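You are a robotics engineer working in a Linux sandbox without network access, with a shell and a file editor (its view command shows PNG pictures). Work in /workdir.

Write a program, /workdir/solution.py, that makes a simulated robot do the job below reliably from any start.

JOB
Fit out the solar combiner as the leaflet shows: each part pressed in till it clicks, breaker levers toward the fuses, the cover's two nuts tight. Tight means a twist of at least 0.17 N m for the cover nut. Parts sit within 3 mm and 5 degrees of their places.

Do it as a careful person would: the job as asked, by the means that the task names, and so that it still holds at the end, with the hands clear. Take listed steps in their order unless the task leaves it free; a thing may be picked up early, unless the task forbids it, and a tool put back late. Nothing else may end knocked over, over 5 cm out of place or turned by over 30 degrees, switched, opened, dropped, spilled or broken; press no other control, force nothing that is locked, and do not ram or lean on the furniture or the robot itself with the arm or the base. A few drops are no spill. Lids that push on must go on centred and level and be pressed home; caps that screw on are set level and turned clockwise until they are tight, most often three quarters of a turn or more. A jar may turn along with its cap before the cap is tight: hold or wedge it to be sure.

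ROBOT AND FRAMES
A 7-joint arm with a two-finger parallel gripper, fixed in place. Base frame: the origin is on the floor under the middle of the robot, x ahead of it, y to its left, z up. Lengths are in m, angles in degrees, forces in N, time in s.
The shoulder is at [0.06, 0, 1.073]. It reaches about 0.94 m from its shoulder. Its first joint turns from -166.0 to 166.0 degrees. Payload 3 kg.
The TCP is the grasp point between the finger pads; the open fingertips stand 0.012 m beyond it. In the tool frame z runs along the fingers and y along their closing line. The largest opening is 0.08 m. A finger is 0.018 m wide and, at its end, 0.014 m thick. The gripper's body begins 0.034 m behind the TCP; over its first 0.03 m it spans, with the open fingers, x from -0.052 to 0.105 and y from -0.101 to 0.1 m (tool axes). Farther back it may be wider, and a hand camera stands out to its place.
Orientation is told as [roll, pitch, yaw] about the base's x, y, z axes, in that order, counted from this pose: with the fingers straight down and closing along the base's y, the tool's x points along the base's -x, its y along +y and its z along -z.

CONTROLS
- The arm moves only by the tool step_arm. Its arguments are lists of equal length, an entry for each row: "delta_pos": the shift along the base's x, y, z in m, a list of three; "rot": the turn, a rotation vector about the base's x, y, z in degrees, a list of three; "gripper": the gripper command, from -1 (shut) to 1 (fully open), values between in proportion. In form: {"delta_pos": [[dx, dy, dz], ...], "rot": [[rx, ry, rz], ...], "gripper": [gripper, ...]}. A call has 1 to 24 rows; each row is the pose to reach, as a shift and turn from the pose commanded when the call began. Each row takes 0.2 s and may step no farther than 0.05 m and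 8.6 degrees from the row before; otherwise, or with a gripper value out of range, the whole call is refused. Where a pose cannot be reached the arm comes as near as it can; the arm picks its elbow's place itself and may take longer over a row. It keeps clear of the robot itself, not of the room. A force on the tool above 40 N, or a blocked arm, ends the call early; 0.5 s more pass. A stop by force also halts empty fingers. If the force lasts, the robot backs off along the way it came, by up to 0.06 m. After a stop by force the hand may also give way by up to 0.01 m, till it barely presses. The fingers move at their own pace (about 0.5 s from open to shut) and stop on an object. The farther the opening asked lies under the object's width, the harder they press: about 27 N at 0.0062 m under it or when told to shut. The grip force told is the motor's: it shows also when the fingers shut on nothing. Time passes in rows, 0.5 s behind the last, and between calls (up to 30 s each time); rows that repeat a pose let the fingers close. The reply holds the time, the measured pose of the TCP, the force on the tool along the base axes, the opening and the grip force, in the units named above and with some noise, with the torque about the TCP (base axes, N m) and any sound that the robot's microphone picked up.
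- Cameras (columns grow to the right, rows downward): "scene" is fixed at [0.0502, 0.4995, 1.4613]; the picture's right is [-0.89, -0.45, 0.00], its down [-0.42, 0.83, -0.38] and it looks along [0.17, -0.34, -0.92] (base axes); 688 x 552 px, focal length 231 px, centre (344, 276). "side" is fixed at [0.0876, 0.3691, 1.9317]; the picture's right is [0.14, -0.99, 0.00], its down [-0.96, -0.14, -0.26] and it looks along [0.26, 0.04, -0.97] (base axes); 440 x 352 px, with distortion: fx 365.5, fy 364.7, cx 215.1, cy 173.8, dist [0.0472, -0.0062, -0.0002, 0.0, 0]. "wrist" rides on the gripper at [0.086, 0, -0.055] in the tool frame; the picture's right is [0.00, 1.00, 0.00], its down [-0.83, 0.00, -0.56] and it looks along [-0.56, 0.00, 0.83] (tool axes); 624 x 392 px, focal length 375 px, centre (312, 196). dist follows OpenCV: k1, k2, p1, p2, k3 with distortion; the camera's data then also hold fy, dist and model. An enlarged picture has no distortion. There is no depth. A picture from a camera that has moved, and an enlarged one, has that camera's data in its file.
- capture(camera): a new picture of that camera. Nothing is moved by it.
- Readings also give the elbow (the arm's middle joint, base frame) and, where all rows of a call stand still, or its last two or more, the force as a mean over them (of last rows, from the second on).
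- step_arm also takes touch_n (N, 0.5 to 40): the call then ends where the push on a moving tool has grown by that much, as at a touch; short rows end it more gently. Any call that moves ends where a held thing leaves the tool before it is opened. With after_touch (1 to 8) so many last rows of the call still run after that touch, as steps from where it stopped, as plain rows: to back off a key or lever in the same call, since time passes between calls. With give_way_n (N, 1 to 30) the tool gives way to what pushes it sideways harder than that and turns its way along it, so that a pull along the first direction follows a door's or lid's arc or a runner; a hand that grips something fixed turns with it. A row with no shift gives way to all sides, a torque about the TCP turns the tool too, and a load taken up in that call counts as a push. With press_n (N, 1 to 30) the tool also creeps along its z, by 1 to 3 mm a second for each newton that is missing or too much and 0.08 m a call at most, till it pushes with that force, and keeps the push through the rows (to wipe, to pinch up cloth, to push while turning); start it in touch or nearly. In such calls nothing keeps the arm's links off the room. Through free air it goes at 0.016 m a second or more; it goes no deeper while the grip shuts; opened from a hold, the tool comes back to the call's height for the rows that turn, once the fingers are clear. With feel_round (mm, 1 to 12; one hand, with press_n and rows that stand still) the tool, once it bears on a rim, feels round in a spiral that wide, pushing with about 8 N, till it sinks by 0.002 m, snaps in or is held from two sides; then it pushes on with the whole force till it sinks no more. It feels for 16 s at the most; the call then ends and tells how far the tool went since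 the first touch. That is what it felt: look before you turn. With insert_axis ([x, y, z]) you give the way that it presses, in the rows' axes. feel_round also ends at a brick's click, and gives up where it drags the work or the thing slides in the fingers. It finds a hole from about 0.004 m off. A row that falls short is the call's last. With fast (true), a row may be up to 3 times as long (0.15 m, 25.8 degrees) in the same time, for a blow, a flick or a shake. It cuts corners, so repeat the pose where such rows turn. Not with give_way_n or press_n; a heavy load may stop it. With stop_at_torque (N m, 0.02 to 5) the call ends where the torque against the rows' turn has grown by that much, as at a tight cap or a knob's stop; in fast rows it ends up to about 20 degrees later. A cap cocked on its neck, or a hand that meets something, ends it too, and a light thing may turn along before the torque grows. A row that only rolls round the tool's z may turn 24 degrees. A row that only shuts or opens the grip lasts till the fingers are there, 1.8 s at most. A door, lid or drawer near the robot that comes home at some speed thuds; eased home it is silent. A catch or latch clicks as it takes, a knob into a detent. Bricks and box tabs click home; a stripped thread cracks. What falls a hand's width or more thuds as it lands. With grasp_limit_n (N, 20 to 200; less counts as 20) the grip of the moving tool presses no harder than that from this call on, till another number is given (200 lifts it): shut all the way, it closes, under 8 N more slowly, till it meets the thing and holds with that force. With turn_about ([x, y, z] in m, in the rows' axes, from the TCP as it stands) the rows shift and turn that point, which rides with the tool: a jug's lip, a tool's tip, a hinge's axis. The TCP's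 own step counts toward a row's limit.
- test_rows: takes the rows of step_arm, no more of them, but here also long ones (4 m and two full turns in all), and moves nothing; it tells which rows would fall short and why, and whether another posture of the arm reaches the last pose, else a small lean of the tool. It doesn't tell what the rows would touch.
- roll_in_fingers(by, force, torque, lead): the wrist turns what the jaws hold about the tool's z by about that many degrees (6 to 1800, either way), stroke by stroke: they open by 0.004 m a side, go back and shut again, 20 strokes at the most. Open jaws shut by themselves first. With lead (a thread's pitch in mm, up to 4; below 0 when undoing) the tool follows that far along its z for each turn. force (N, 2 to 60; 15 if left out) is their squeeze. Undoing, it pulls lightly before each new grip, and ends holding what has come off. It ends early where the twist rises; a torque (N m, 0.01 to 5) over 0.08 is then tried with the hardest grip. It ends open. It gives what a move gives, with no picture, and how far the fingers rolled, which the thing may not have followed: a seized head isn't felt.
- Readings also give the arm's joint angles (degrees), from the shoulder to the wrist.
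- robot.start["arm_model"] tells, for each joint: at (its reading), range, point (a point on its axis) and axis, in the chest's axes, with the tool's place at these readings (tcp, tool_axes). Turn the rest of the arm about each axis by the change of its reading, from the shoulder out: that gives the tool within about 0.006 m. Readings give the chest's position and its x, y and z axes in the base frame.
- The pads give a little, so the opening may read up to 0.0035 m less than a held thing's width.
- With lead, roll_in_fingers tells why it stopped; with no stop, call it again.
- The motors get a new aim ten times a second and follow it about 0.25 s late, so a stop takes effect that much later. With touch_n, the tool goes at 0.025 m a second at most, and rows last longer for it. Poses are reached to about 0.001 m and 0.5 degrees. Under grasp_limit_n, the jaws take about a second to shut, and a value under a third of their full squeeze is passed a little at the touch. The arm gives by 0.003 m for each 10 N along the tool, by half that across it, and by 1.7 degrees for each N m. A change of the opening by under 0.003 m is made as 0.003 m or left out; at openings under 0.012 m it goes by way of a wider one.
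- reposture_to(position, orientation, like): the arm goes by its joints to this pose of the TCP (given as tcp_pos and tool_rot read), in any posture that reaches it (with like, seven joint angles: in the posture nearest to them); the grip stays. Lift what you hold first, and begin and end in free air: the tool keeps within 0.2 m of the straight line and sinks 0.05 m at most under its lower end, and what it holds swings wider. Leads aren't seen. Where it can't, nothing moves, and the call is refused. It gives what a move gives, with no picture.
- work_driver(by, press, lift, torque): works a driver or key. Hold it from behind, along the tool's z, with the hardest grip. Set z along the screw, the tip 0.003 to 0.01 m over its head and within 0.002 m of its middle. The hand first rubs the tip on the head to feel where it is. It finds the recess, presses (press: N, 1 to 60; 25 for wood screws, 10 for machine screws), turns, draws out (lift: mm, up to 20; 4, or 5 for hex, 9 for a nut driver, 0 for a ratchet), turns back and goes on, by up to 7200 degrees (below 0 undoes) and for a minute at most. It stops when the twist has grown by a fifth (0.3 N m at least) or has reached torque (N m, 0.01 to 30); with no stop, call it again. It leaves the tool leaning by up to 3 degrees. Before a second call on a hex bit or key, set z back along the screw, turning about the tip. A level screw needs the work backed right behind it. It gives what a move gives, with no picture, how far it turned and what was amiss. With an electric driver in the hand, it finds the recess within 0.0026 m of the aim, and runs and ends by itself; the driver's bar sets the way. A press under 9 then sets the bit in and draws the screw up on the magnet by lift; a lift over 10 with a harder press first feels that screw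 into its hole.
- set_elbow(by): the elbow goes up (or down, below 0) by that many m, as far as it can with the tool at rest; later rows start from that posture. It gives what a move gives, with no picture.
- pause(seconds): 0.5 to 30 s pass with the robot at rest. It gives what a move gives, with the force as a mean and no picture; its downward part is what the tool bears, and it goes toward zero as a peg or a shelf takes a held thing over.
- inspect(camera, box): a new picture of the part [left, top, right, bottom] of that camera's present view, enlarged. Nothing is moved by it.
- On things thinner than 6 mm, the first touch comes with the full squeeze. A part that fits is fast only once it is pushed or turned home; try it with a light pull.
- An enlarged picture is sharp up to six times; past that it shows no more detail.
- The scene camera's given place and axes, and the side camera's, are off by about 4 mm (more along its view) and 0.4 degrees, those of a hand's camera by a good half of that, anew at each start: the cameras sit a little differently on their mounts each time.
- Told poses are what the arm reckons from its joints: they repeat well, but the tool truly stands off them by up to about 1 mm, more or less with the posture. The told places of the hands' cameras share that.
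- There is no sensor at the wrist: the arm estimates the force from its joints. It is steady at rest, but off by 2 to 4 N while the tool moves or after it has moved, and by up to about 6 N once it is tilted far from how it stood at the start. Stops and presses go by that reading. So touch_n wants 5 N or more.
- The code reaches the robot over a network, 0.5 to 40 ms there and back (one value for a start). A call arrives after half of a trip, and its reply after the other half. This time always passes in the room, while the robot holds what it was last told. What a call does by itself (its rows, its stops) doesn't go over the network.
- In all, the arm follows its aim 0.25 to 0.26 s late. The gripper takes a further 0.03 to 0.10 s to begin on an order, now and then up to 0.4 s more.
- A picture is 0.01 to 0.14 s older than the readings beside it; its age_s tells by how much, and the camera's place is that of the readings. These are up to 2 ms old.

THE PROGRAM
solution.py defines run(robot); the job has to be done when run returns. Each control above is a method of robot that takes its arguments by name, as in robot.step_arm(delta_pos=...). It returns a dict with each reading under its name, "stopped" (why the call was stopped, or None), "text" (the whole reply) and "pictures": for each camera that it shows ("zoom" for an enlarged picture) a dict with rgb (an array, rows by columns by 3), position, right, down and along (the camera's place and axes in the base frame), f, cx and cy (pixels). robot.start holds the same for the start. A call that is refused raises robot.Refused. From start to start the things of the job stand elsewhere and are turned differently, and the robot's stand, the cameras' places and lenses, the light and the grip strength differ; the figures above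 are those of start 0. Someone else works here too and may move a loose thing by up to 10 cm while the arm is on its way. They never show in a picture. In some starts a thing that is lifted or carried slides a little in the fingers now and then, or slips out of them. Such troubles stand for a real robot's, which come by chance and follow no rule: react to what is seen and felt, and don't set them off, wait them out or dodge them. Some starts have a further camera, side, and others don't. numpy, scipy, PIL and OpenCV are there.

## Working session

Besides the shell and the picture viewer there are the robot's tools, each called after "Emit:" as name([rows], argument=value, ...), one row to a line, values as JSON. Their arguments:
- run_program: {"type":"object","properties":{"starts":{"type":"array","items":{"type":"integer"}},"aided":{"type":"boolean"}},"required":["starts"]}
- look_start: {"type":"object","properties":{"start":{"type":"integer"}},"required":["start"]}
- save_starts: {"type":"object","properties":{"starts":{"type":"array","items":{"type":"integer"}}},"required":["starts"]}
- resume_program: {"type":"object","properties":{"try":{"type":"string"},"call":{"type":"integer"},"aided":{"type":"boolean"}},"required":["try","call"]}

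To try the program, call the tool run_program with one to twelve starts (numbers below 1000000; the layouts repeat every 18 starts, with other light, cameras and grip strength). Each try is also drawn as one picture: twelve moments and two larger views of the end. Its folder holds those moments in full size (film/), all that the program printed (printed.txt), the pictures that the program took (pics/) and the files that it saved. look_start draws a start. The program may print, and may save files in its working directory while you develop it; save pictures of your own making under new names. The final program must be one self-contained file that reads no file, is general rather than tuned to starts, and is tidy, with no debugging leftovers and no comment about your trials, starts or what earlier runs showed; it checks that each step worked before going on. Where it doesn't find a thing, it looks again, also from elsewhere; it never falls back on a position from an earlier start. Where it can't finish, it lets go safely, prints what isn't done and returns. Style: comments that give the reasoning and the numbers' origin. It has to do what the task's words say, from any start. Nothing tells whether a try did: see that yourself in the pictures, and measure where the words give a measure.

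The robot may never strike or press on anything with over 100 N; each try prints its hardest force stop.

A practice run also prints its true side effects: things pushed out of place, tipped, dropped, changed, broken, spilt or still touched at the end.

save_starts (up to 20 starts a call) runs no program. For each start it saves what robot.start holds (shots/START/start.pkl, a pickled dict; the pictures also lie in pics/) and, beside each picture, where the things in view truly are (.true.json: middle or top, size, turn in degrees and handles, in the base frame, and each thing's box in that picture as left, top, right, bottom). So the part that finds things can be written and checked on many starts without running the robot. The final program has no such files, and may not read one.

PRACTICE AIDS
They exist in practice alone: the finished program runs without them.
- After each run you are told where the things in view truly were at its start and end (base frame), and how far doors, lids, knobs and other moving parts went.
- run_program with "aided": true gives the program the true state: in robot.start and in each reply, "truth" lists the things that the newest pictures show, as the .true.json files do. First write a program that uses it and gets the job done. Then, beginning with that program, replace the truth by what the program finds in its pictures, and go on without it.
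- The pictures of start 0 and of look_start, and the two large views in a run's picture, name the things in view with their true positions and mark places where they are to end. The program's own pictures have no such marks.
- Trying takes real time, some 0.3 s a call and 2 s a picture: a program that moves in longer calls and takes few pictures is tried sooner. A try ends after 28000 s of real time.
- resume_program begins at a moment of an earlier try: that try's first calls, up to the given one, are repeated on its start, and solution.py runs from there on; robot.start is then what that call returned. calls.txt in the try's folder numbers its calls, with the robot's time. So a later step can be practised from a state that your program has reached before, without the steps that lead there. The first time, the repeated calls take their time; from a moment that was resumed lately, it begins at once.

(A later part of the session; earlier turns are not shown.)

```bash
cd /workdir && cat src/j_job.py | head -420
```

```text
# ---------------------------------------------------------------- looking

def hidden_from(eye, points, blockers):
    """The share of these points that something hides."""
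    hidden = [shape.hides(apply(inverse(at), points), apply(inverse(at), eye)) for shape, at in blockers]
    return np.any(hidden, axis=0).mean()


def end_on(thing, eye, blockers):
    """Rates a viewpoint by how well it shows one of a plug's ends."""
    sight = eye - thing.middle
    squarely = sight @ thing.at[:3, 2] / np.linalg.norm(sight)
    end = apply(thing.at, np.array([(x, y, 54 * (squarely > 0)) for x in both(8) for y in both(21)]) * MM)
    return 6 * min(0.6, abs(squarely)) * (hidden_from(eye, end, blockers) == 0)


def find_top(thing, picture, blockers, least=0.2):
    """Tells a plug's top by its white print, and turns its pose over if need be. Returns whether an end showed.

    least: the cosine of the most slanting view of an end that will do.
    """
    at, shape = thing.at, thing.kind.shape
    over = pose(shape.middle) @ turn('y', 180) @ pose(-shape.middle)
    if (picture.eye - thing.middle) @ at[:3, 2] < 0:
        at = at @ over
    sight = picture.eye - apply(at, (0, 0, shape.high[2]))
    if sight @ at[:3, 2] < least * np.linalg.norm(sight):
        return False
    at, _ = fit(shape, at, [picture], reach=1.5, blockers=blockers)
    points = apply(at, np.array(list(itertools.product(np.linspace(-6, 6, 9), np.linspace(-19, 19, 40), [54]))) * MM)
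    if picture.unblocked(points, blockers).mean() < 0.97:
        return False
    rgb = picture.sample(picture.project(points), picture.rgb / picture.grey)
    whiteness = (rgb.min(1) + 4) / (rgb.max(1) + 4)
    print_, ground = np.percentile(whiteness, (92, 15))
    spread = (print_ - ground) / (1.03 - ground)  # glare pales the ground; over 0.7 on the print, under 0.3 on a bare end
    keep('top', thing.kind, at, at)  # dev
    say('top', round(float(spread), 2), np.percentile(whiteness, (15, 50, 92)).round(2))  # dev
    thing.at, thing.top_known = at if spread > 0.5 else at @ over, True
    return True


class Scout:
    """Takes the hand camera round, and keeps the bench's state up to date."""

    def __init__(self, arm):
        self.arm, self.bench, self.planner = arm, None, None
        self.eyes = []  # where it has lately looked from; a second look is to show something new

    def go(self, goal, load=None):
        arm = self.arm
        if abs(arm.joints[2]) > 90 and not load:
            self.unwind()
        arm.follow(self.planner.path(arm.pose, goal, arm.opening, load))
        arm.raise_elbow()

    def unwind(self):
        """Close to the body the upper arm may roll over, which leaves the first joint near its end.

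        Rolling it back swings the hand by up to 0.2 m, so that is done high up and away from the leaflet.
        """
        arm, bearing = self.arm, self.arm.chain.bearing(self.bench.box)
        home = shift(*arm.chain.shoulder[:2]) @ turn('z', bearing) @ tool_pose((0.45, 0, TABLE_Z + 0.38), 45)
        say('UNWIND', arm.joints.round().tolist())  # dev
        try:
            arm.follow(self.planner.path(arm.pose, home, arm.opening))
        except Trouble:
            if arm.pose[2, 3] < TABLE_Z + 0.2:
                raise
        arm.reposture(home)

    def begin(self, start):
        """Finds the box, calibrates the hand camera on it, and surveys the bench."""
        match, box = max((spot_box(Picture(data)) for data in start['pictures'].values()), key=lambda found: found[0])
        if match < BOX_MATCH:
            box = self.sweep_for_box()
        self.bench = Bench(box)
        self.planner = Planner(self.arm.chain, self.bench)
        marks = apply(box, [(x, y, FLOOR * MM) for x in both(0.075) for y in (-0.065, 0.058)])
        close = []
        for swing in (270, 180, 90):
            self.go(Arm.viewpoint(marks.mean(0), heading(box[:, 0]) + swing, 0.27, 12))
            close.append(self.arm.picture(marks, 0.012))
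        wide = self.survey()
        self.bench.box, self.arm.mount = calibrate(box, close + wide)
        self.bench.leaflet = spot_leaflet(wide, self.bench.box)[1]
        self.bench.update(wide)
        for x, y in ((0, 0.14), (0.17, 0), (-0.17, 0), (0, -0.14)):  # the box may have hidden some of the parts
            found = [t.kind for t in self.bench.things if t.score > CLEAR]
            if any(found.count(step.kind) < [s.kind for s in STEPS].count(step.kind) for step in STEPS):
                self.glance(apply(self.bench.box, (x, y, 0)))

    def sweep_for_box(self):
        """Swings the hand round at the height at which it starts, looking outward."""
        arm = self.arm
        for bearing in (0, 40, 80, -40, -80):
            view = shift(*arm.chain.shoulder[:2]) @ turn('z', bearing) @ tool_pose((0.42, 0, arm.pose[2, 3]), 180, 5)
            arm.follow(arm.chain.arc(arm.pose, view))
            match, box = spot_box(arm.picture())
            if match > BOX_MATCH:
                return box
        raise Trouble('the box is nowhere to be seen')

    def survey(self, aside=0.0):
        """Pictures of the whole bench, in two rows of three; `aside` shifts them along it."""
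        pictures, yaw = [], heading(self.bench.box[:, 0]) + 90
        self.arm.opening = OPEN
        for x, y in ((0.34, -0.06), (0, -0.06), (-0.34, -0.06), (-0.34, 0.12), (0, 0.12), (0.34, 0.12)):
            target = apply(self.bench.box, (min(x + aside, 0.36), y, 0))
            views = (Arm.viewpoint(target, yaw, 0.47, lean) for lean in range(25, -20, -5))
            view = next((view for view in views if self.arm.chain.solve(view) is not None), None)
            if view is not None:
                self.go(view)
                pictures.append(self.arm.picture())
        return pictures

    def look(self, target, distance, thing=None):
        """A picture of a place, past whatever may hide it; None if no viewpoint is within reach."""
        blockers = self.bench.near(pose(target), self.bench.blockers(thing))
        around = target + np.array(list(itertools.product(both(0.02), both(0.02), [0.005])))

        def prefer(eye):
            stale = sum(ramp(np.linalg.norm(eye - other), 0.15, 0) for other in self.eyes)
            bonus = end_on(thing, eye, blockers) if thing and not thing.top_known else 0.0
            return bonus - 2 * hidden_from(eye, around, blockers) - 2 * stale

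        view = self.planner.viewpoint(target, distance, prefer)
        if view is None:
            return None
        self.arm.opening = OPEN
        self.go(view)
        picture = self.arm.picture()
        self.eyes.append(picture.eye)
        return picture

    def glance(self, place):
        picture = self.look(place, 0.33)
        if picture:
            self.bench.update([picture])

    def examine(self, thing):
        """Measures a thing from close by. Returns it as it is now known, or None if it is not there."""
        kind = thing.kind
        for _ in range(3):
            picture = self.look(thing.middle, max(0.27, 2.2 * kind.bulk.radius), thing)
            if picture is None:
                break
            self.bench.update([picture])
            there = [t for t in self.bench.things if t.kind is kind and np.linalg.norm(t.middle - thing.middle) < 0.035]
            say('examined', kind.name, [(round(t.score, 2), miss(kind, t.at)) for t in there])  # dev
            if not there:
                return None
            thing = max(there, key=lambda t: t.score)
            thing.view = picture
            keep('look', kind, thing.at, thing.at)  # dev
            if thing.score > CONFIRMED and (thing.top_known or find_top(
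                    thing, self.arm.picture(apply(thing.at, kind.shape.corners)), self.bench.blockers(thing))):
                return thing
        thing.score, thing.trusted = min(thing.score, LIKELY), False
        return None

    def find_fallen(self, kind, place):
        """Looks from three sides for a part that may lie in any way on anything. Returns where it is, or None."""
        bench, target = self.bench, np.r_[place[:2], TABLE_Z + 0.03]
        others = [t.middle for t in bench.things if t.kind is kind and t.sure]
        self.eyes.clear()
        pictures = list(filter(None, [self.look(target, 0.30) for _ in range(3)]))
        self.eyes.clear()
        if not pictures:
            return None
        bench.update(pictures)
        for thing in bench.things:
            if thing.kind is kind and thing.sure and all(np.linalg.norm(thing.middle - other) > 0.01 for other in others):
                return thing.middle
        # On its seat it does not stand out, since the marks there have its colour.
        seats = [apply(raised(bench.box @ step.seats[0], 6 * MM), kind.glint_at) for step in STEPS if step.kind is kind]
        spots = bench.blobs(kind, pictures, place) + [s for s in seats if np.linalg.norm((s - place)[:2]) < 0.06]
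        thing = bench.hunt(kind, pictures, spots)
        say('HUNT', kind.name, thing and (round(thing.score, 2), brief(inverse(bench.box) @ thing.at), miss(kind, thing.at)))  # dev
        if thing is None or thing.score < CONFIRMED:
            return None
        thing.propped = True
        bench.things = [t for t in bench.things if t.sure or gap(kind.bulk, thing.at, t.kind.bulk, t.at) > 0] + [thing]
        return thing.middle

    def candidates(self, kind, near=None):
        """Yields the loose parts of a kind, each freshly measured. near: where one was last put or lost."""
        done = []
        for aside in (None, -0.12, 0.1):
            if aside is not None:
                self.bench.update(self.survey(aside))
                done = []
            while True:
                things = [t for t in self.bench.things if t.kind is kind
                          and all(np.linalg.norm(t.middle - place) > 0.02 for place in done)]
                if not things:
                    break
                thing = max(things, key=lambda t: t.score + (near is not None and np.linalg.norm(t.middle - near) < 0.12))
                done.append(thing.middle)
                thing = self.examine(thing)
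                if thing:
                    done.append(thing.middle)
                    yield thing
            if any(t.kind is kind and t.score > CONFIRMED for t in self.bench.things):
                return


# ---------------------------------------------------------------- handling

# How far (mm and degrees, along and about the tool's axes) a part may be from where it was gripped.
GRIPPED = (0.5, 0.4, 0.5, 1.0, 2.5, 1.0)
SLID = (3.0, 0.4, 3.0, 1.0, 8.0, 1.0)  # the pads still fix three of the six
ASKEW = (3.0, 1.5, 3.0, 6.0, 8.0, 6.0)
GOOD_FIT = 0.62  # a part that sits as thought has 0.7 to 0.9 of its edges borne out
BOX_DRIFT = (1.0, 1.0, 0.7, 0.1, 0.1, 0.3)  # the box seems to shift as the arm's error changes with its posture
FIRM = 26  # N; with the overshoot of a stop this stays under the arm's own limit of 40
OVERTRAVEL = 0.012  # the arm gives 3 mm for each 10 N, so a firm push is aimed this far past the seat
NUT_TORQUE = 0.24  # N m; 0.17 is asked, and the pads slip on the nut at about 0.26
NUT_PITCH = 1.0  # mm, as on any 6 mm stud
NUT_WRIST = -120  # the last joint's angle from which it has room for strokes of half a turn


class Job:
    def __init__(self, robot):
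        self.robot, self.arm = robot, Arm(robot)
        self.scout = Scout(self.arm)
        self.held = self.grasp = None
        self.place = None  # where the part in work was last put down or lost
        self.lost = None  # a part that is out of the fingers and has yet to be found again

    @property
    def bench(self):
        return self.scout.bench

    @property
    def planner(self):
        return self.scout.planner

    def held_at(self):
        return self.arm.pose @ self.grasp.grip

    def carry(self, goal):
        self.scout.go(self.grasp.tool(goal), (self.held.kind.bulk, self.grasp.grip))

    def measure_grip(self, picture):
        """Finds how the held part sits in the fingers. Returns the share of its edges that bear that out."""
        tool, kind, grasp = self.arm.pose, self.held.kind, self.grasp
        at, quality = fit(kind.shape, tool @ grasp.taken, [picture], GRIPPED, 2.0, tool[:3, :3])
        first = quality  # dev
        # A slide goes downward and turns the part about the closing line. A corner that catches in a pad's groove
        # leaves it askew. Depth shows poorly in one picture, so either is believed only if it explains clearly more.
        slides = [raised(tool, -drop * MM) @ turn('y', angle) @ grasp.taken
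                  for drop, angle in itertools.product((0, 4, 8, 13), (0, -12, 12, -25, 25))]
        skews = [tool @ grasp.before] + [tool @ turn(axis, a) @ grasp.taken for axis in 'xz' for a in (-20, -10, 10, 20)]
        moved = False
        for likely, others, freedom in ((slides[:1], slides[1:], SLID), ([], skews, ASKEW)):
            finds = [fit(kind.shape, start, [picture], freedom, 3.0, tool[:3, :3])
                     for start in likely + (others if quality < GOOD_FIT else [])]
            other, better = max(finds, key=lambda found: found[1], default=(at, 0))
            if better > max(quality + 0.1, GOOD_FIT + 0.08):
                at, quality, moved = other, better, True
        at = kind.unspun(at, tool @ grasp.taken)
        keep('grip', kind, tool @ grasp.taken, at)  # dev
        say('grip', round(first, 2), round(quality, 2), 'SLID' if moved else '', brief(inverse(grasp.taken) @ inverse(tool) @ at), miss(kind, at))  # dev
        grasp.grip = inverse(tool) @ at
        if moved:
            grasp.taken, grasp.slid = grasp.grip, True
        return quality

    def pick(self, thing, grasp):
        arm, kind = self.arm, thing.kind

        def backed_off(by):
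            return kind.squared(thing.at) @ inverse(grasp.before) @ pose(by * grasp.way)

        arm.opening, self.place = grasp.opening, thing.middle
        self.scout.go(backed_off(HOVER))
        picture = arm.picture()
        found = self.bench.remeasure(thing, [picture])
        keep('hover', kind, thing.at, found[0] if found else thing.at)  # dev
        say('hover', found and (round(found[1], 2), brief(inverse(thing.at) @ found[0]), miss(kind, found[0])))  # dev
        if found and thing.view and self.bench.is_propped(thing, picture):
            raise Trouble(f'the {kind.name} lies on something')
        if found and found[1] < 0.3:
            self.bench.things.remove(thing)
            raise Trouble(f'the {kind.name} is not where it was')
        if found:
            thing.at = found[0]
        if 'plug' in kind.name:  # a second opinion, since it would go in upside down too
            top = thing.at[:3, 2]
            if find_top(thing, picture, self.bench.blockers(thing), 0.55) and thing.at[:3, 2] @ top < 0:
                raise Trouble(f'the {kind.name} is the other way up')
        tool = backed_off(0)
        if arm.move(tool, 0.005, touch_n=8) and apart(arm.pose, tool)[0] > 2.5 * MM:
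            raise Trouble(f'the fingers met something on the way to the {kind.name}')
        arm.set_opening(0)
        # The pads give, so the opening reads up to 3.5 mm less than the width.
        if not grasp.width - 5 * MM < arm.width < grasp.across + 2 * MM:
            raise Trouble(f'the fingers missed the {kind.name}')
        self.bench.things.remove(thing)
        self.held, self.grasp, arm.holding = thing, grasp, True
        lifted = raised(arm.pose, 5 * MM)
        arm.follow([lifted] + arm.line(lifted, lifted @ pose(0.02 * grasp.way), 0.01))
        if self.measure_grip(arm.picture()) < 0.3:
            arm.move(tool, 0.005, touch_n=6)
            self.let_go()
            raise Trouble(f'the {kind.name} does not sit in the fingers as it should')

    def let_go(self):
        """Opens as far as there is room, and leaves upward."""
        arm, thing = self.arm, self.held
        thing.at = self.held_at()
        rated = self.planner.putting(self.grasp, thing.at, self.planner.obstacles(thing))
        self.held = None
        arm.set_opening(rated[1] if rated else arm.width + 6 * MM)
        arm.rise(0.06)
        return thing

    def set_down(self, goal, planned=True):
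        """Puts the held part on the bench; at `goal` if the hand can still do that."""
        arm, kind, grasp = self.arm, self.held.kind, self.grasp
        doubt = 0.0  # how far off the part may be after a slide, since depth shows poorly
        for _ in range(3):
            if not planned or grasp.slid and not self.planner.putting(grasp, raised(goal, 3 * MM), self.planner.obstacles()):
                goal = self.planner.lay_down(kind, grasp, goal)
                say('LAYDOWN', round(lean_of(grasp.tool(goal))), brief(goal))  # dev
            doubt = 0.012 if grasp.slid or not planned else doubt
            planned, grasp.slid = True, False
            self.carry(raised(goal, 0.02 + doubt))
            if self.measure_grip(arm.picture()) < GOOD_FIT:
                doubt = 0.012
            if not grasp.slid:
                break
        arm.move(grasp.tool(raised(goal, 8 * MM + doubt)), 0.01)
        arm.move(grasp.tool(raised(goal, -5 * MM - doubt)), 0.002, touch_n=6)
        thing = self.let_go()
        thing.at, thing.placed, thing.propped, thing.view = kind.levelled(goal, TABLE_Z), True, False, None
        if doubt or apart(thing.at, goal)[1] > 8:  # it may have tipped over, so it has to be looked at again
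            thing.score, thing.top_known = LIKELY, 'plug' not in kind.name
        self.bench.things.append(thing)
        self.place = thing.middle

    def check_slide(self, step, seat):
        """A part that has slid may no longer go in from this grasp."""
        goal = raised(self.bench.box @ seat, step.short)
        if self.grasp.slid and (abs(lean_of(self.grasp.tool(goal))) > step.lean + 2
                                or not self.planner.putting(self.grasp, goal, self.planner.obstacles())):
            raise Trouble(f'the {step.kind.name} has slid too far in the fingers')

    def aim(self, step, seat, above):
        """Measures part and box in one picture and brings the part to just `above` its entry. Returns the seat's pose."""
        arm, bench = self.arm, self.bench
        picture = arm.picture()
        self.measure_grip(picture)
        self.check_slide(step, seat)
        blockers = [(self.held.kind.bulk, self.held_at())] + [(t.kind.bulk, t.at) for t in bench.fitted]
        box, quality = fit(BOX, bench.box, [picture], BOX_DRIFT, 2.0, bench.box[:3, :3], blockers)
        keep('box', None, bench.box, box)  # dev
        say('box', round(quality, 2), brief(inverse(bench.box) @ box))  # dev
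        goal = (box if quality > 0.5 else bench.box) @ seat
        arm.settle(self.grasp.tool(raised(goal, step.entry + above)))
        return goal

    def lower(self, step, seat):
        """Brings the held part into its place, and has it click there if it can be pushed that far from this grasp."""
        arm, clicks = self.arm, step.kind.top and not step.short
        for last in (False, False, True):
            self.aim(step, seat, 5 * MM)
            goal = self.aim(step, seat, 3 * MM)

            def is_in(lenient):
                return arm.clicked or (lenient or not clicks) and self.held_at()[2, 3] - goal[2, 3] < step.inside

            arm.clicked = False
            arm.move(self.grasp.tool(raised(goal, step.short or -OVERTRAVEL)), 0.002, touch_n=step.push)
            say('down', brief(inverse(goal) @ self.held_at()), arm.clicked)  # dev
            if not is_in(False):  # a small circling finds the opening, and frees a part that is held by friction
                arm.follow([arm.pose] * 5, press_n=FIRM + 4 if clicks else 10, feel_round=2.5, insert_axis=[0, 0, -1])
                say('FELT', brief(inverse(goal) @ self.held_at()), arm.clicked)  # dev
            if is_in(last or self.held_at()[2, 3] < goal[2, 3] + MM):
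                return
            arm.rise(step.entry + 0.015)
        raise Trouble(f'the {step.kind.name} does not go into its place')

    def push_home(self, thing):
        """Pushes a part down with the shut fingers."""
        arm, goal = self.arm, thing.at
        point, line = thing.kind.top
        obstacles = self.planner.obstacles(thing)
        tools = [tool_across(apply(goal, point), side * goal[:3, :3] @ line) @ shift(z=-FINGERTIP) for side in both(1)]
        tool = min(tools, key=lambda tool: (self.planner.rate([tool], 0, (1,), obstacles) or [9])[0])
        arm.opening = 0.0
        self.scout.go(raised(tool, 0.03))
        arm.settle(raised(tool, 0.015))
        arm.move(raised(tool, -OVERTRAVEL), 0.002, touch_n=FIRM + 4)
        height = arm.pose[2, 3] - tool[2, 3]  # dev
        arm.move(raised(tool, 0.05), 0.015)
        say('PUSHED', round(height / MM, 1), arm.clicked)  # dev

    def tighten(self):
        """Runs the held nut down its stud until the twist is reached."""
        arm = self.arm
        arm.holding = False
        stops = 0
        for _ in range(6):  # a call ends after a minute, and the stud takes about six turns
            reply = arm.note(self.robot.roll_in_fingers(by=1080, force=15, torque=NUT_TORQUE, lead=NUT_PITCH))
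            arm.opening = arm.width
            # A weak grip slips before the torque asked is met; the reply then tells at what twist.
            slip = re.search(r'at about ([\d.]+) N m', reply['stopped'] or '')
            stops += 'torque asked' in (reply['stopped'] or '') or bool(slip and float(slip[1]) > 0.19)
            if stops == 2:  # the second time is with a fresh grip
                return
        if not stops:
            raise Trouble('the nut does not get tight')

    def insert(self, step, planned):
        bench = self.bench
```

```bash
cd /workdir && sed -n 418,553p src/j_job.py; cat src/x_dev.py src/e4.py
```

```text
    def insert(self, step, planned):
        bench = self.bench

        def wrist_off(seat):
            joints = self.arm.chain.solve(self.grasp.tool(bench.box @ seat))
            return np.inf if joints is None else abs(joints[6] - NUT_WRIST)

        seat = min(step.seats, key=wrist_off if step.kind.round else lambda seat: apart(bench.box @ seat, planned)[1])
        self.check_slide(step, seat)
        self.carry(raised(bench.box @ seat, step.entry + 0.025))
        self.lower(step, seat)
        if step.kind.round:
            self.tighten()
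        bench.fitted.append(self.held)
        thing = self.held
        try:
            self.let_go()
        finally:
            thing.at = bench.box @ seat

    def secure(self, thing):
        """Makes sure that a part which has a catch has clicked. If it will not, it counts as loose again."""
        for _ in range(2):
            if thing.kind.top and not self.arm.clicked:
                self.push_home(thing)
        self.arm.picture()  # dev
        keep('left', thing.kind, thing.at, thing.at)  # dev
        say('left', miss(thing.kind, thing.at))  # dev
        if thing.kind.top and not self.arm.clicked:
            self.lost = self.bench.fitted.pop()
            raise Trouble(f'the {thing.kind.name} does not click')

    # ---- the order of work

    def handle(self, thing, step, avoiding=None):
        """Makes one move with a part. Returns whether it is now fitted, or None if it cannot be moved."""
        move = self.planner.next_move(thing, step, avoiding)
        if move is None:
            say('NOPLAN', thing.kind.name)  # dev
            snap(thing, step)  # dev
            return None
        grasp, goal, seated = move
        say('move', thing.kind.name, round(lean_of(grasp.tool(thing.at))), round(lean_of(grasp.tool(goal))), round(grasp.width / MM), seated, 'from', (apply(inverse(self.bench.box), thing.middle) / MM).round().tolist())  # dev
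        self.pick(thing, grasp)
        if seated:
            self.insert(step, goal)
        else:
            self.set_down(goal)
        self.scout.eyes.clear()
        return seated

    def put_aside(self, thing, steps):
        """Moves a part to where it can still be taken when its turn comes. Returns whether it did."""
        turn_at = [step.kind for step in steps].index(thing.kind)
        coming = [(step.kind.bulk, self.bench.box @ step.seats[0]) for step in steps[:turn_at + 1]]
        thing = self.scout.examine(thing)
        return bool(thing) and self.handle(thing, steps[turn_at], coming) is not None

    def make_room(self, steps):
        """Takes loose parts away from the box that the next part would shut in."""
        coming = [(steps[0].kind.bulk, self.bench.box @ steps[0].seats[0])]
        later = {step.kind for step in steps[1:]}
        for thing in list(self.bench.things):
            if thing in self.bench.things and thing.kind in later and self.bench.near(thing.at, coming):
                then = self.planner.effort(thing, coming)
                if then > 2.5 and then > self.planner.effort(thing) + 1:
                    say('ROOM', thing.kind.name, round(then, 1))  # dev
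                    self.put_aside(thing, steps)

    def advance(self, steps):
        """Fits the first of these parts, or else clears a neighbour out of its way."""
        step, stuck = steps[0], []
        self.make_room(steps)
        for thing in self.scout.candidates(step.kind, self.place):
            for _ in range(5):  # to fetch it, to turn it over in two moves, and to fit it
                seated = self.handle(thing, step)
                if seated or not thing.sure:
                    return
                if seated is None:
                    break
            stuck.append(thing)
        if not stuck:
            places = ([] if self.place is None else [self.place]) + [self.bench.box[:3, 3]]
            if any(self.scout.find_fallen(step.kind, place) is not None for place in places):
                return
            raise Trouble(f'no {step.kind.name} is to be seen')
        kinds = {step.kind for step in steps}
        for other in sorted(self.bench.things, key=lambda t: gap(t.kind.bulk, t.at, step.kind.bulk, stuck[0].at))[:4]:
            if other not in stuck and not other.placed and other.kind in kinds and self.put_aside(other, steps):
                return
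        raise Trouble(f'the {step.kind.name} cannot be reached')

    def recover(self):
        """Puts back what is still held, gets the hand clear, and looks at where the trouble was."""
        arm = self.arm
        if self.held and arm.holding:
            arm.rise(0.02)
            self.set_down(self.held.at, planned=False)
            return
        if self.held:
            self.held.at = self.held_at()
            self.lost, self.held = self.held, None
            say('LOST at', (apply(inverse(self.bench.box), self.held_at()[:3, 3]) / MM).round().tolist())  # dev
        arm.set_opening(arm.width + 6 * MM)
        if arm.pose[2, 3] < TABLE_Z + 0.2:
            arm.rise(0.07)
        if self.lost:
            lost, self.lost, self.place = self.lost, None, self.lost.middle
            for place in (lost.middle, (lost.middle + self.bench.box[:3, 3]) / 2):  # it is most in the way in the box
                found = self.scout.find_fallen(lost.kind, place)
                if found is not None:
                    self.place = found
                    break
        elif self.place is not None:
            self.scout.glance(self.place)

    def do(self, steps):
        """Fits the first of these parts, in as many moves and tries as is reasonable."""
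        self.bench.wanted = [kind for kind in KINDS.values() if not kind.holds or any(s.kind is kind for s in steps)]
        self.bench.things = [t for t in self.bench.things if t.kind in self.bench.wanted]
        self.place, troubles, shaken = None, [], False
        while len(troubles) < 8:
            try:
                if shaken:
                    shaken = False
                    self.recover()
                for _ in range(5):
                    if len(self.bench.fitted) + len(steps) > len(STEPS):
                        return self.secure(self.bench.fitted[-1])
                    self.advance(steps)
                raise Trouble(f'the {steps[0].kind.name} does not come to lie as needed')
            except Trouble as trouble:
                say('TROUBLE', trouble)  # dev
                troubles.append(trouble)
                shaken = True
        raise troubles[-1]


# ---- development wrapper (not in the final program)
import pickle, time
class Rec:
    def __init__(s, robot):
        s.r=robot; s.start=robot.start; s.Refused=robot.Refused; s.pics=[]; s.n=0; s.f=open('trace.txt','w'); s.truth=robot.start.get('truth'); s.last=robot.start
    def __getattr__(s,name):
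        def call(**k):
            r=getattr(s.r,name)(**k); s.n+=1
            if r.get('truth'): s.truth=r['truth']
            if r.get('pictures') and name in('capture','inspect'):
                p=dict(next(iter(r['pictures'].values()))); p['rgb']=cv2.imencode('.png',p['rgb'])[1]
                p.update(call=s.n,truth=r.get('truth'),tcp_pos=s.last['tcp_pos'],tool_rot=s.last['tool_rot'],width=s.last['width'],camera=k.get('camera'))
                s.pics.append(p); s.f.write(f'[{s.n}] {name} pic {len(s.pics)-1}\n')
            elif 'tcp_pos' in r:
                s.last=r
                o={a:b for a,b in k.items() if a not in('delta_pos','rot','gripper')}
                extra=[l for l in r['text'].split('\n') if l.split(':')[0] not in ('t','tcp_pos','tool_rot','ft_force','moment','width','grip_force','joint angles','elbow','chest position','chest axes',"joints allow a turn about the tool's z of")]
                d=(len(k['delta_pos']),np.round(np.array(k['delta_pos'][-1])*1000,1).tolist()) if 'delta_pos' in k else ''
                s.f.write(f"[{s.n}] t{r['t']} {name.replace('step_arm','')} {d} {o or ''} z{r['tcp_pos'][2]} F{r['ft_force']} M{r['moment']} w{r['width']} g{r['grip_force']} {[e for e in extra if not e.startswith('mean force')] or ''} || p{r['tcp_pos']} r{r['tool_rot']} j{np.round(r['joint angles']).astype(int).tolist()}\n")
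            else: s.f.write(f"[{s.n}] {name} {r.get('text')}\n")
            s.f.flush(); return r
        return call
    def say(s,*a): s.f.write('## '+' '.join(str(x) for x in a)+'\n'); s.f.flush()
    def save(s,**k): pickle.dump(dict(pics=s.pics,fits=FITS,snaps=SNAPS,**k),open('log.pkl','wb'))

REC=None
NM={'blue string fuse':'blue fuse','yellow string fuse':'yellow fuse','circuit breaker':'breaker','red surge plug':'red plug','green surge plug':'green plug'}
def say(*a):
    if REC: REC.say(*a)
def brief(p): return str((p[:3,3]*1000).round(1).tolist())+str(Rotation.from_matrix(p[:3,:3]).as_rotvec(degrees=True).round(1).tolist())
def miss(kind,at):
    T=[t for t in (REC.truth or []) if NM.get(t['name'],t['name'])==kind.name]
    if not T: return ''
    c=apply(at,kind.bulk.middle); t=min(T,key=lambda t:np.linalg.norm(c-t['centre']))
    return 'true-est '+str(((np.array(t['centre'])-c)@REC.job.bench.box[:3,:3]*1000).round(1).tolist())+f" z {t['centre'][2]} tilt {t.get('tilt')}"
SNAPS=[]
def snap(thing,step):
    j=REC.job; B=j.bench; row=lambda t:(t.kind.name,t.at.copy(),t.score)
    SNAPS.append(dict(thing=B.things.index(thing),step=STEPS.index(step),things=[row(t) for t in B.things],fitted=[row(t) for t in B.fitted],leaflet=B.leaflet,ground=list(j.planner.ground)))
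FITS=[]
def keep(what,kind,before,after):
    if REC: FITS.append(dict(what=what,kind=kind and kind.name,before=before,after=after,pic=len(REC.pics)-1))
import traceback
def run(robot):
    global REC
    REC=robot=Rec(robot); job=REC.job=Job(robot); t0=time.time(); k=-1
    try:
        job.scout.begin(robot.start); say('box',brief(job.bench.box),brief(job.arm.mount),[(t.kind.name,round(t.score,2)) for t in job.bench.things])
        for k in range(len(STEPS)):
            say('=====',k,STEPS[k].kind.name,round(time.time()-t0))
            job.do(STEPS[k:])
        print('done',round(time.time()-t0))
    except Exception as e:
        say('END',traceback.format_exc()); print('END',k,repr(e)[:150])
    robot.save(box=job.bench.box,mount=job.arm.mount)
```

```bash
cd /workdir && cat src/i_plan.py src/g_arm.py
```

```text
# ---------------------------------------------------------------- planning

# Leans of the hand at a pick. Close to the bench, the block beside the fingers allows 55 degrees one way and the
# camera 35 the other way; 40 mm higher up it is 70 and 45. A lean at the pick and the opposite one at the
# set-down make the quarter turn that stands a lying part up.
LEANS = (0, -10, 10, -20, 20, -30, 30, -35, -40, 40, 50, 55, 60, 70)
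SET_DOWN_LEANS = (-46, 72)
HOVER = 0.075  # far enough off for the camera to have the part in the middle of its picture
ROOM = 4 * MM  # least clearance of the hand; the fingers' places are known better, and need 1 mm
TRAVEL_ROOM = 0.018  # rows are 0.04 m apart, so nothing fits unnoticed between two of them


class Grasp:
    """grip: the part's pose in the tool frame. before: the same before the closing jaws have turned it square.

    widths: the part's between the pads, when it is square and before that.
    opening: that of the fingers on their way to it. way: the direction, in the tool frame, from which they come.
    """

    def __init__(self, grip, before, widths, opening, way, cost):
        self.grip, self.before, self.opening, self.way, self.cost = grip, before, opening, way, cost
        self.width, self.across = widths
        self.taken = grip  # the pose that measurements start from, so that their errors do not add up
        self.slid = False

    def tool(self, at):
        return at @ inverse(self.grip)


def lean_of(tool):
    return float(np.degrees(np.arctan2(tool[2, 0], -tool[2, 2])))


def lowest(shape, at):
    return float((shape.corners @ at[2, :3]).min() + at[2, 3] - TABLE_Z)


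def tool_across(point, line):
    """The pose with the pads' middle at a point, closing along a line, and as upright as that allows."""
    down = line * line[2] - UP
    down /= np.linalg.norm(down)
    return pose(point, np.c_[np.cross(line, down), line, down])


def above_bench(tool, tips, others, point):
    """Raises a grasp until the hand clears the bench and these other shapes.

    A flat thing is thus held above the point aimed at. Returns None unless the fingertips reach 4 mm past it.
    """
    while lowest(tips, tool) < point[2] - TABLE_Z - 4 * MM:
        lack = 1.3 * MM - min(lowest(tips, tool), lowest(BODY, tool) - MM, *(gap(tips, tool, *other) for other in others))
        if lack < 0:
            return tool
        tool = raised(tool, max(lack, 0.1 * MM))
    return None


class Planner:
    """Chooses grasps, resting places on the way, viewpoints and paths."""

    def __init__(self, chain, bench):
        self.chain, self.bench = chain, bench
        # The robot's own column, which the hand must not lean into.
        self.column = (Shape([round_bar(260, (0, 1250))], solid_edges=False), shift(*chain.shoulder[:2]))
        self.ground = [apply(bench.box, corner)[:2] for corner in BOX.corners]

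    def obstacles(self, besides=None):
        return self.bench.obstacles(besides) + [self.column]

    @staticmethod
    def room(tool, opening, obstacles, enough=-1.0):
        """The hand's clearance from these obstacles. Gives up once it is less than `enough`."""
        least = 1.0
        for shape, spare in ((fingers(opening), ROOM - MM), (BODY, 0.0)):
            for other in obstacles:
                least = min(least, gap(shape, tool, *other) + spare)
                if least < enough:
                    return least
        return least

    def strain(self, tool, obstacles):
        """How near the arm is to the ends of its travel (0 to 1); None if it cannot hold this pose."""
        joints = self.chain.solve(tool)
        if joints is None:
            return None
        _, points, _ = self.chain.forward(joints)
        forearm = np.linspace(points[5], points[3], 8)  # a link about 0.06 m in radius
        if forearm[:, 2].min() < TABLE_Z + 0.08 or any(shape.distance(apply(inverse(at), forearm)).min() < 0.068
                                                      for shape, at in obstacles if shape is not self.column[0]):
            return None
        spare = np.minimum(joints - self.chain.low, self.chain.high - joints)
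        return float(ramp(spare[4:].min(), 30, 5) + ramp(joints[5], 15, -5) + 2 * ramp(joints[3] - STRAIGHT_ELBOW, 30, 9))

    def rate(self, tools, width, margins, obstacles):
        """Cost and opening for passing through these poses with the fingers as open as fits; None if none does."""
        for margin in margins:
            opening, room = min(OPEN, width + 2 * margin * MM), 1.0
            for tool in tools:
                room = min(room, self.room(tool, opening, obstacles, ROOM))
                if room < ROOM:
                    break
            else:
                strains = [self.strain(tool, obstacles) for tool in (tools[0], tools[-1])]
                if None in strains:
                    return None
                return max(strains) + ramp(room, 15 * MM, ROOM) + (1 - margin / margins[0]), opening
        return None

    def grasps(self, kind, lying, obstacles, goal, leans=SET_DOWN_LEANS, tight=False):
        """The ten best ways to take a thing, best first.

        Only those count that leave the hand's lean within `leans` once the thing lies like `goal`.
        tight: also those with little room, and with the hand turned from square, as far things may need.
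        """
        obstacles = self.bench.near(lying, obstacles, 0.45)
        beneath = [other for other in obstacles if gap(kind.bulk, lying, *other) < 2 * MM]
        skews = (0, -10, 10, -20, 20, -28, 28) if tight and not kind.round else (0,)
        ways = sorted((abs(lean) / 25 + abs(skew) / 7 + (0 if kind.round else rank / 4), rank, skew, side, lean)
                      for rank, skew, side, lean in itertools.product(
                          range(len(kind.holds)), skews, both(1), range(-45, 71, 5) if tight else LEANS))
        found = []
        for cost, rank, skew, side, lean in ways:
            line, width, point = kind.holds[rank]
            # What the 18 mm wide pads have to span:
            across = width / np.cos(np.radians(skew)) + 0.018 * abs(np.tan(np.radians(skew)))
            if abs(lying[2, :3] @ line) > 0.7 or across > OPEN - 5 * MM:
                continue
            point, tips = apply(lying, point), fingers(width + 8 * MM)
            at = pose(point) @ turn('z', skew) @ pose(-point) @ lying
            tool = tool_across(point, side * at[:3, :3] @ line) @ turn('y', lean) @ shift(z=-PAD_MIDDLE)
            onward = goal @ inverse(at)
            then = onward @ tool
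            if abs(then[2, 1]) > 0.3 or not leans[0] < lean_of(then) < leans[1] or self.chain.too_far(tool):
                continue
            tool = above_bench(tool, tips, beneath + [(kind.bulk, at)], point)
            if tool is not None and lowest(kind.bulk, goal) < MM:  # it is to be laid on the bench again
                then = above_bench(onward @ tool, tips, [], apply(onward, point))
                tool = None if then is None else inverse(onward) @ then
            if tool is None or gap(BODY, tool, kind.bulk, lying) < ROOM:
                continue
            for back in (1, 0, 9) if tight and lean else (1,):  # from above, along the fingers, or between the two
                way = tool[2, :3] - back * UP
                way /= np.linalg.norm(way)
                rated = self.rate([tool @ pose(by * way) for by in (0, 0.02, 0.045, HOVER)], across,
                                  (11, 7, 4, 2.5) if tight else (11, 7, 4), obstacles)
                if rated:
                    found.append(Grasp(inverse(tool) @ at, inverse(tool) @ lying, (width, across), rated[1], way,
                                       cost + rated[0]))
                    break
            if len(found) == 16:
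                break
        return sorted(found, key=lambda grasp: grasp.cost)[:10]

    def effort(self, thing, more=()):
        """How awkward a thing is to take, with some more obstacles about."""
        at = thing.kind.squared(thing.at)
        for tight in (False, True):
            grasps = self.grasps(thing.kind, at, self.obstacles(thing) + list(more), at, tight=tight)
            if grasps:
                return grasps[0].cost + 2 * tight
        return np.inf

    def putting(self, grasp, goal, obstacles):
        """Cost and opening for letting go of the part at `goal`; None if the hand cannot."""
        tool = grasp.tool(goal)
        if lowest(BODY, tool) < 2 * MM or lowest(fingers(grasp.width), tool) < 0.5 * MM:
            return None
        if self.room(tool, grasp.width, obstacles, ROOM) < ROOM:
            return None
        rated = self.rate([raised(tool, by) for by in (0, 0.03, 0.07)], grasp.width, (5, 3, 1.6), obstacles)
        return rated and (rated[0] + abs(lean_of(tool)) / 25, rated[1])

    def free_spots(self, kind, near, obstacles, count=10):
        """Places to put a thing down: roomy, in easy reach, and between things that are known to be on the bench."""
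        self.ground += [apply(t.at, t.kind.shape.middle)[:2] for t in self.bench.things if t.sure]
        edges = ConvexHull(self.ground).equations
        grid = np.array(list(itertools.product(range(*BENCH_X, 15), range(*BENCH_Y, 15), [5]))) * MM
        spots = apply(self.bench.box, grid)
        spots = spots[(spots[:, :2] @ edges[:, :2].T + edges[:, 2]).max(1) < -0.02]
        room = np.min([shape.distance(apply(inverse(at), spots)) for shape, at in obstacles], axis=0)
        room -= np.hypot(*np.sort(kind.bulk.high - kind.bulk.low)[1:]) / 2
        reach = np.linalg.norm(spots[:, :2] - self.chain.shoulder[:2], axis=1)
        cost = (4 * ramp(room, 0.09, 0) + 4 * np.linalg.norm(spots - near, axis=1)
                + 3 * ramp(reach, 0.62, 0.80) + 3 * ramp(reach, 0.45, 0.30))
        chosen = []
        for k in np.argsort(cost):
            if room[k] > 5 * MM and all(np.linalg.norm(spots[k] - other) > 0.07 for other in chosen):
                chosen.append(np.r_[spots[k, :2], TABLE_Z])
                if len(chosen) == count:
                    break
        return chosen

    def lay_down(self, kind, grasp, wish):
        """Where a held part can be put on the bench, as level as may be, and best the same way up as `wish`."""
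        obstacles = self.obstacles()
        spots = self.free_spots(kind, wish[:3, 3], obstacles, 4)

        def cost(lean):
            at = tool_pose((0, 0, 0), 0, lean) @ grasp.grip
            level = kind.levelled(at, 0)
            return apart(at, level)[1] / 4 + 3 * (level[2, :3] @ wish[2, :3] < 0.7)

        for lean, spot in itertools.product(sorted(range(-45, 71, 3), key=cost), spots):
            options = []
            for yaw in range(0, 360, 30):
                goal = kind.resting(pose(axes=(tool_pose(spot, yaw, lean) @ grasp.grip)[:3, :3]), spot, 0)
                goal = raised(goal, max(0.0, MM - lowest(fingers(grasp.width), grasp.tool(goal))))
                rated = self.putting(grasp, goal, self.bench.near(goal, obstacles, 0.45))
                options += [(rated[0], goal)] if rated else []
            if options:
                return min(options, key=lambda option: option[0])[1]
        raise Trouble(f'there is no room to put the {kind.name} down')

    def next_move(self, thing, step, avoiding=None):
        """How to take a thing and where to put it: in its seat if one move can do that, else on the bench,
        standing up or lying, so that the next move or the one after it can.

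        avoiding: more obstacles for the later moves. The thing then goes to another place on the bench first.
        Returns the grasp, the goal and whether that is the seat; or None.
        """
        kind, now = thing.kind, self.obstacles(thing)
        later = now + list(avoiding or ())
        seats = [raised(self.bench.box @ seat, step.short) for seat in step.seats]
        start = kind.squared(thing.at)
        spots = self.free_spots(kind, apply(start, kind.shape.middle), later)
        ratings = {}

        def best_move(grasps, goals):
            """The cheapest grasp and goal that go together, as (cost, grasp, goal), or None."""
            best = None
            for grasp, goal in itertools.product(grasps, goals):
                if best and grasp.cost >= best[0]:
                    break
                key = tuple(np.r_[grasp.grip, goal].round(4).flat)
                if key not in ratings:
                    ratings[key] = self.putting(grasp, goal, self.bench.near(goal, now, 0.45))
                if ratings[key] and (best is None or grasp.cost + ratings[key][0] < best[0]):
                    best = (grasp.cost + ratings[key][0], grasp, goal)
            return best

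        def onward(at, stops, tight=False):
            """stops: the way it is to rest at each stop."""
            obstacles = now if at is start else later
            if not stops:
                return best_move(self.grasps(kind, at, obstacles, seats[0], both(step.lean), tight), seats)
            rested = kind.resting(stops[0], (0, 0, TABLE_Z), 0)
            grasps, options, tried = self.grasps(kind, at, obstacles, rested, tight=tight), [], 0
            for spot in spots if grasps else ():
                moves = (best_move(grasps, [kind.resting(stops[0], spot, yaw)]) for yaw in range(0, 360, 20))
                for cost, grasp, goal in sorted(filter(None, moves), key=lambda move: move[0]):
                    remainder, tried = onward(kind.squared(kind.levelled(goal, TABLE_Z)), stops[1:]), tried + 1
                    if remainder:
                        options.append((cost + remainder[0], grasp, goal))
                    if len(options) == (6 if at is start else 1):
                        break
                if options or tried > 60:
                    break
            return min(options, key=lambda move: move[0], default=None)

        same = pose(axes=kind.levelled(start, 0)[:3, :3])
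        routes = [(), (same,)][avoiding is not None:]
        if kind.name == 'comb bar':  # it cannot stand on its pins
            routes += [(ON_BACK,)]
        elif kind.round and same[2, 2] < 0.9:  # too low for a full quarter turn; it tips the last 15 degrees by itself
            routes = [(turn('x', -15),), (same, turn('x', -15))]
            if same[2, 2] < -0.9:
                routes = [(turn('x', -105) @ turn('z', spin), turn('x', -15)) for spin in range(0, 180, 30)]
        elif same[2, 2] < -0.9:
            routes = [(rest, UPRIGHT) for rest in (ON_LEFT, ON_RIGHT, ON_BACK)]
        elif same[2, 2] < 0.9:
            routes = [(UPRIGHT,), (same, UPRIGHT)]
        for tight, stops in itertools.product((False, True), routes):
            move = onward(start, stops, tight)
            if move:
                return move[1], move[2], not stops
        return None

    def viewpoint(self, target, distance, prefer):
        """A pose within reach from which the camera sees `target` from well above. prefer: rates the camera's place."""
        bearing, obstacles, options = heading(target - self.chain.shoulder), self.obstacles(), []
        for lean, swing in itertools.product((24, 12, 0, -12, -24), range(-90, 181, 30)):
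            tool = Arm.viewpoint(target, bearing + swing, distance, lean)
            cost = abs(lean - 18) / 30 + abs(swing) / 150 - prefer((tool @ CAMERA)[:3, 3])
            options.append((cost, tool))
        for _, tool in sorted(options, key=lambda option: option[0]):
            if self.room(tool, OPEN, obstacles) > 0.02 and self.strain(tool, obstacles) is not None:
                return tool
        return None

    def path(self, start, goal, opening, load=None):
        """A swing round the shoulder that rises over what is in the way. load: (shape, grip).

        A load is carried no higher than need be. The empty hand keeps above the tallest loose thing,
        since it is also used to look for things whose places are not known.
        """
        obstacles = self.obstacles()
        floor = 0.01 if load or np.linalg.norm((start - goal)[:2, 3]) < 0.06 else 0.09

        def free_height(tool):
            while tool[2, 3] < TABLE_Z + 0.42:
                shapes = [(BODY, tool), (fingers(opening), tool)] + ([(load[0], tool @ load[1])] if load else [])
                room = min(min(lowest(*own) - floor, *(gap(*own, *other) for other in obstacles)) for own in shapes)
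                if room > TRAVEL_ROOM:
                    break
                tool = raised(tool, max(TRAVEL_ROOM - room, 6 * MM))
            return tool[2, 3]

        direct = self.chain.arc(start, goal)
        middle = direct[len(direct) // 2]
        out = shift(*self.chain.shoulder[:2], middle[2, 3]) @ turn('z', self.chain.bearing(middle))
        # Where the arm cannot follow the direct way, it goes by way of an upright hand in easy reach.
        vias = [tool_pose((out @ shift(reach))[:3, 3], tool_yaw(middle)) for reach in (0.65, 0.55)]
        for swing in [direct] + [self.chain.arc(start, via) + self.chain.arc(via, goal) for via in vias]:
            swing = [start] + swing
            heights = np.pad([free_height(p) for p in swing], 1, mode='edge')
            heights = np.max([heights[:-2], heights[1:-1], heights[2:]], axis=0)
            heights = np.minimum(np.maximum.accumulate(heights), np.maximum.accumulate(heights[::-1])[::-1])
            corners = [start] + [at_height(p, z) for p, z in zip(swing, heights)] + [goal]
            if all(self.chain.solve(p, spare=2.0) is not None for p in corners[2:-2:2]):
                break
        return [p for a, b in zip(corners, corners[1:]) if not np.allclose(a, b, atol=1e-4)
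                for p in Arm.line(a, b, 0.045, 8)] + [goal]


# ---------------------------------------------------------------- the arm

OPEN = 0.080
CAMERA = pose((0.086, 0, -0.055), np.array([[0, 1, 0], [-0.8267, 0, -0.5627], [-0.5627, 0, 0.8267]]).T)
WRIST_SIZE = np.array([624.0, 392.0])
WRIST_FOCUS = 375.0


PAD_MIDDLE, FINGERTIP = 3 * MM, 12 * MM  # beyond the TCP


@functools.lru_cache(None)
def _fingers(opening_mm):
    solids = []
    for side in both(1):
        def span(a, b):
            return sorted((side * (opening_mm / 2 + a), side * (opening_mm / 2 + b)))
        solids += [block(both(9), span(0, 14.5), (-6, 12)),  # pad, slanting shank and root
                   joined(block(both(9.5), span(7, 15), (-6, -5)), block(both(10.5), span(16, 26), (-24, -23))),
                   block(both(10.5), span(10, 26), (-35, -23))]
    return Shape(solids, solid_edges=False)


def fingers(opening):
    return _fingers(round(opening / MM))


# The rest of the hand in the tool frame: palm, housing, a block on one side, the camera and its bracket, the wrist.
BODY = Shape([block(both(19), both(101), (-64, -34)), block(both(32), both(104), (-104, -60)),
              block((-52, -19), both(16), (-81, -45)), block((72, 105), both(14), (-85, -48)),
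              block((19, 72), both(14), (-85, -55)), block(both(35), (-80, 103), (-140, -104)),
              round_bar(96, (-270, -104))], solid_edges=False)


class Arm:
    """Moves, grips and pictures, in terms of poses."""

    def __init__(self, robot):
        self.robot, self.chain = robot, Chain(robot.start)
        self.opening, self.mount, self.grey = OPEN, np.eye(4), None
        self.clicked, self.holding = False, False
        self.note(robot.start)

    def listen(self, reply):
        self.clicked |= bool(re.search('heard:.*(snap|click)', reply.get('text', '')))

    def note(self, reply):
        axes = Rotation.from_euler('xyz', reply['tool_rot'], degrees=True).as_matrix()
        self.pose = self.commanded = pose(reply['tcp_pos'], axes) @ FINGERS_DOWN
        self.width, self.joints = reply['width'], np.array(reply['joint angles'])
        self.listen(reply)
        if self.holding and (self.width < 3 * MM or 'left the tool' in (reply['stopped'] or '')):
            self.holding = False
            raise Trouble('the part slipped out of the fingers')
        return reply

    def follow(self, poses, **options):
        """Runs rows through these poses. Returns whether a stop that the options ask for ended them.

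        Rows count from the pose last commanded. Taking the measured pose for it also takes out
        the arm's standing error; only where the hand presses on something do the two differ by more.
        """
        while poses:
            rows = poses[:20]  # these turn by less than half a turn
            try:
                reply = self.note(self.robot.step_arm(
                    delta_pos=[(p[:3, 3] - self.commanded[:3, 3]).tolist() for p in rows],
                    rot=[turn_between(self.commanded, p).tolist() for p in rows],
                    gripper=[2 * self.opening / OPEN - 1] * len(rows), **options))
            except self.robot.Refused as refusal:
                raise Trouble(f'a move was refused: {refusal}') from None
            if reply['stopped'] and not options:
                raise Trouble(reply['stopped'])
            if reply['stopped'] or 'press_n' in options:
                return bool(reply['stopped'])
            short = re.search(r'out of reach\D*(\d+)', reply['text'])
            done = int(short[1]) if short else len(rows)
            distance, angle = apart(self.pose, rows[done - 1])
            if not short and 2 * MM < distance < 0.02:
                self.commanded = pose(rows[-1][:3, 3], self.pose[:3, :3])
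            poses = poses[done:]
            if short and poses and distance < 0.015 and angle < 4:  # it only grazes the end of its reach on the way
                self.raise_elbow()
                poses = self.line(self.pose, poses[0]) + poses[1:]
            elif not options and (distance > 8 * MM or angle > 2):
                raise Trouble(f'the hand stopped {distance / MM:.0f} mm and {angle:.0f} degrees short')
        return False

    @staticmethod
    def line(start, goal, step=0.04, turn_step=7.0):
        distance, angle = apart(start, goal)
        count = max(1, int(np.ceil(max(distance / step, angle / turn_step))))
        v = np.radians(turn_between(start, goal))
        return [pose(start[:3, 3] + (goal[:3, 3] - start[:3, 3]) * k / count,
                     Rotation.from_rotvec(v * k / count).as_matrix() @ start[:3, :3]) for k in range(1, count + 1)]

    def move(self, goal, step=0.04, turn_step=7.0, **options):
        """A straight move, `step` m in each 0.2 s."""
        return self.follow(self.line(self.pose, goal, step, turn_step), **options)

    def settle(self, goal):
        """Moves to a pose and takes out what is left of the error; the joints alone reach it to about 1 mm."""
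        for _ in range(4):
            self.move(goal, 0.01)
            distance, angle = apart(self.pose, goal)
            if distance < 0.35 * MM and angle < 0.3:
                break

    def rise(self, by):
        """Moves straight up, or as near to that as the arm's reach allows."""
        goal = raised(self.pose, by)
        inward = (self.chain.shoulder - goal[:3, 3]) * (1, 1, 0)
        goals = [pose(share * inward) @ goal for share in np.linspace(0, 0.1, 11)]
        self.move(next((p for p in goals if self.chain.solve(p, spare=2.0) is not None), goal), 0.015)

    def raise_elbow(self):
        """Left to itself the elbow drifts sideways, which shortens the reach and lowers the forearm."""
        _, points, _ = self.chain.forward(self.joints)
        elbow, wrist = points[[3, 5], :2] - self.chain.shoulder[:2]
        if abs(np.linalg.det([elbow, wrist])) > 0.09 * np.linalg.norm(wrist):
            self.note(self.robot.set_elbow(by=0.15))

    def reposture(self, goal):
        """Goes to a pose in free air by the joints, into the posture that the plans count on."""
        orientation = Rotation.from_matrix((goal @ FINGERS_DOWN)[:3, :3]).as_euler('xyz', degrees=True)
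        try:
            self.note(self.robot.reposture_to(position=goal[:3, 3].tolist(), orientation=orientation.tolist(),
                                              like=self.chain.solve(goal).tolist()))
        except self.robot.Refused as refusal:
            raise Trouble(f'a change of posture was refused: {refusal}') from None

    def set_opening(self, width):
        if apart(self.pose, self.commanded)[0] > 2 * MM:  # ease off first, or the freed hand would spring forward
            self.follow([self.pose] * 2)
        self.opening, self.holding = float(np.clip(width, 0, OPEN)), False
        self.follow([self.pose])

    def picture(self, points=None, margin=0.01):
        """A hand-camera picture; with points, enlarged to just take them in."""
        zoom = None
        if points is not None:
            local = apply(inverse(self.pose @ CAMERA @ self.mount), points)
            pixels = local[:, :2] / np.maximum(local[:, 2:], 0.02) * WRIST_FOCUS + WRIST_SIZE / 2
            edge = margin * WRIST_FOCUS / max(local[:, 2].mean(), 0.02)
            low, high = np.clip(pixels.min(0) - edge, 0, WRIST_SIZE), np.clip(pixels.max(0) + edge, 0, WRIST_SIZE)
            share = max(((high - low) / WRIST_SIZE).max(), 1 / 5)
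            if share < 0.85:
                low = np.clip((low + high - share * WRIST_SIZE) / 2, 0, (1 - share) * WRIST_SIZE)
                zoom = np.r_[low, np.minimum(low + share * WRIST_SIZE, WRIST_SIZE)].tolist()
        reply = self.robot.inspect(camera='wrist', box=zoom) if zoom else self.robot.capture(camera='wrist')
        self.listen(reply)
        return Picture(next(iter(reply['pictures'].values())), self.mount, self.grey, [(fingers(self.width), self.pose)])

    @staticmethod
    def viewpoint(target, yaw, distance, lean):
        """The tool pose from which the camera has `target` in the middle of its picture."""
        camera = tool_pose((0, 0, 0), yaw, lean) @ CAMERA
        return tool_pose(np.asarray(target) - camera[:3, 3] - distance * camera[:3, 2], yaw, lean)
```

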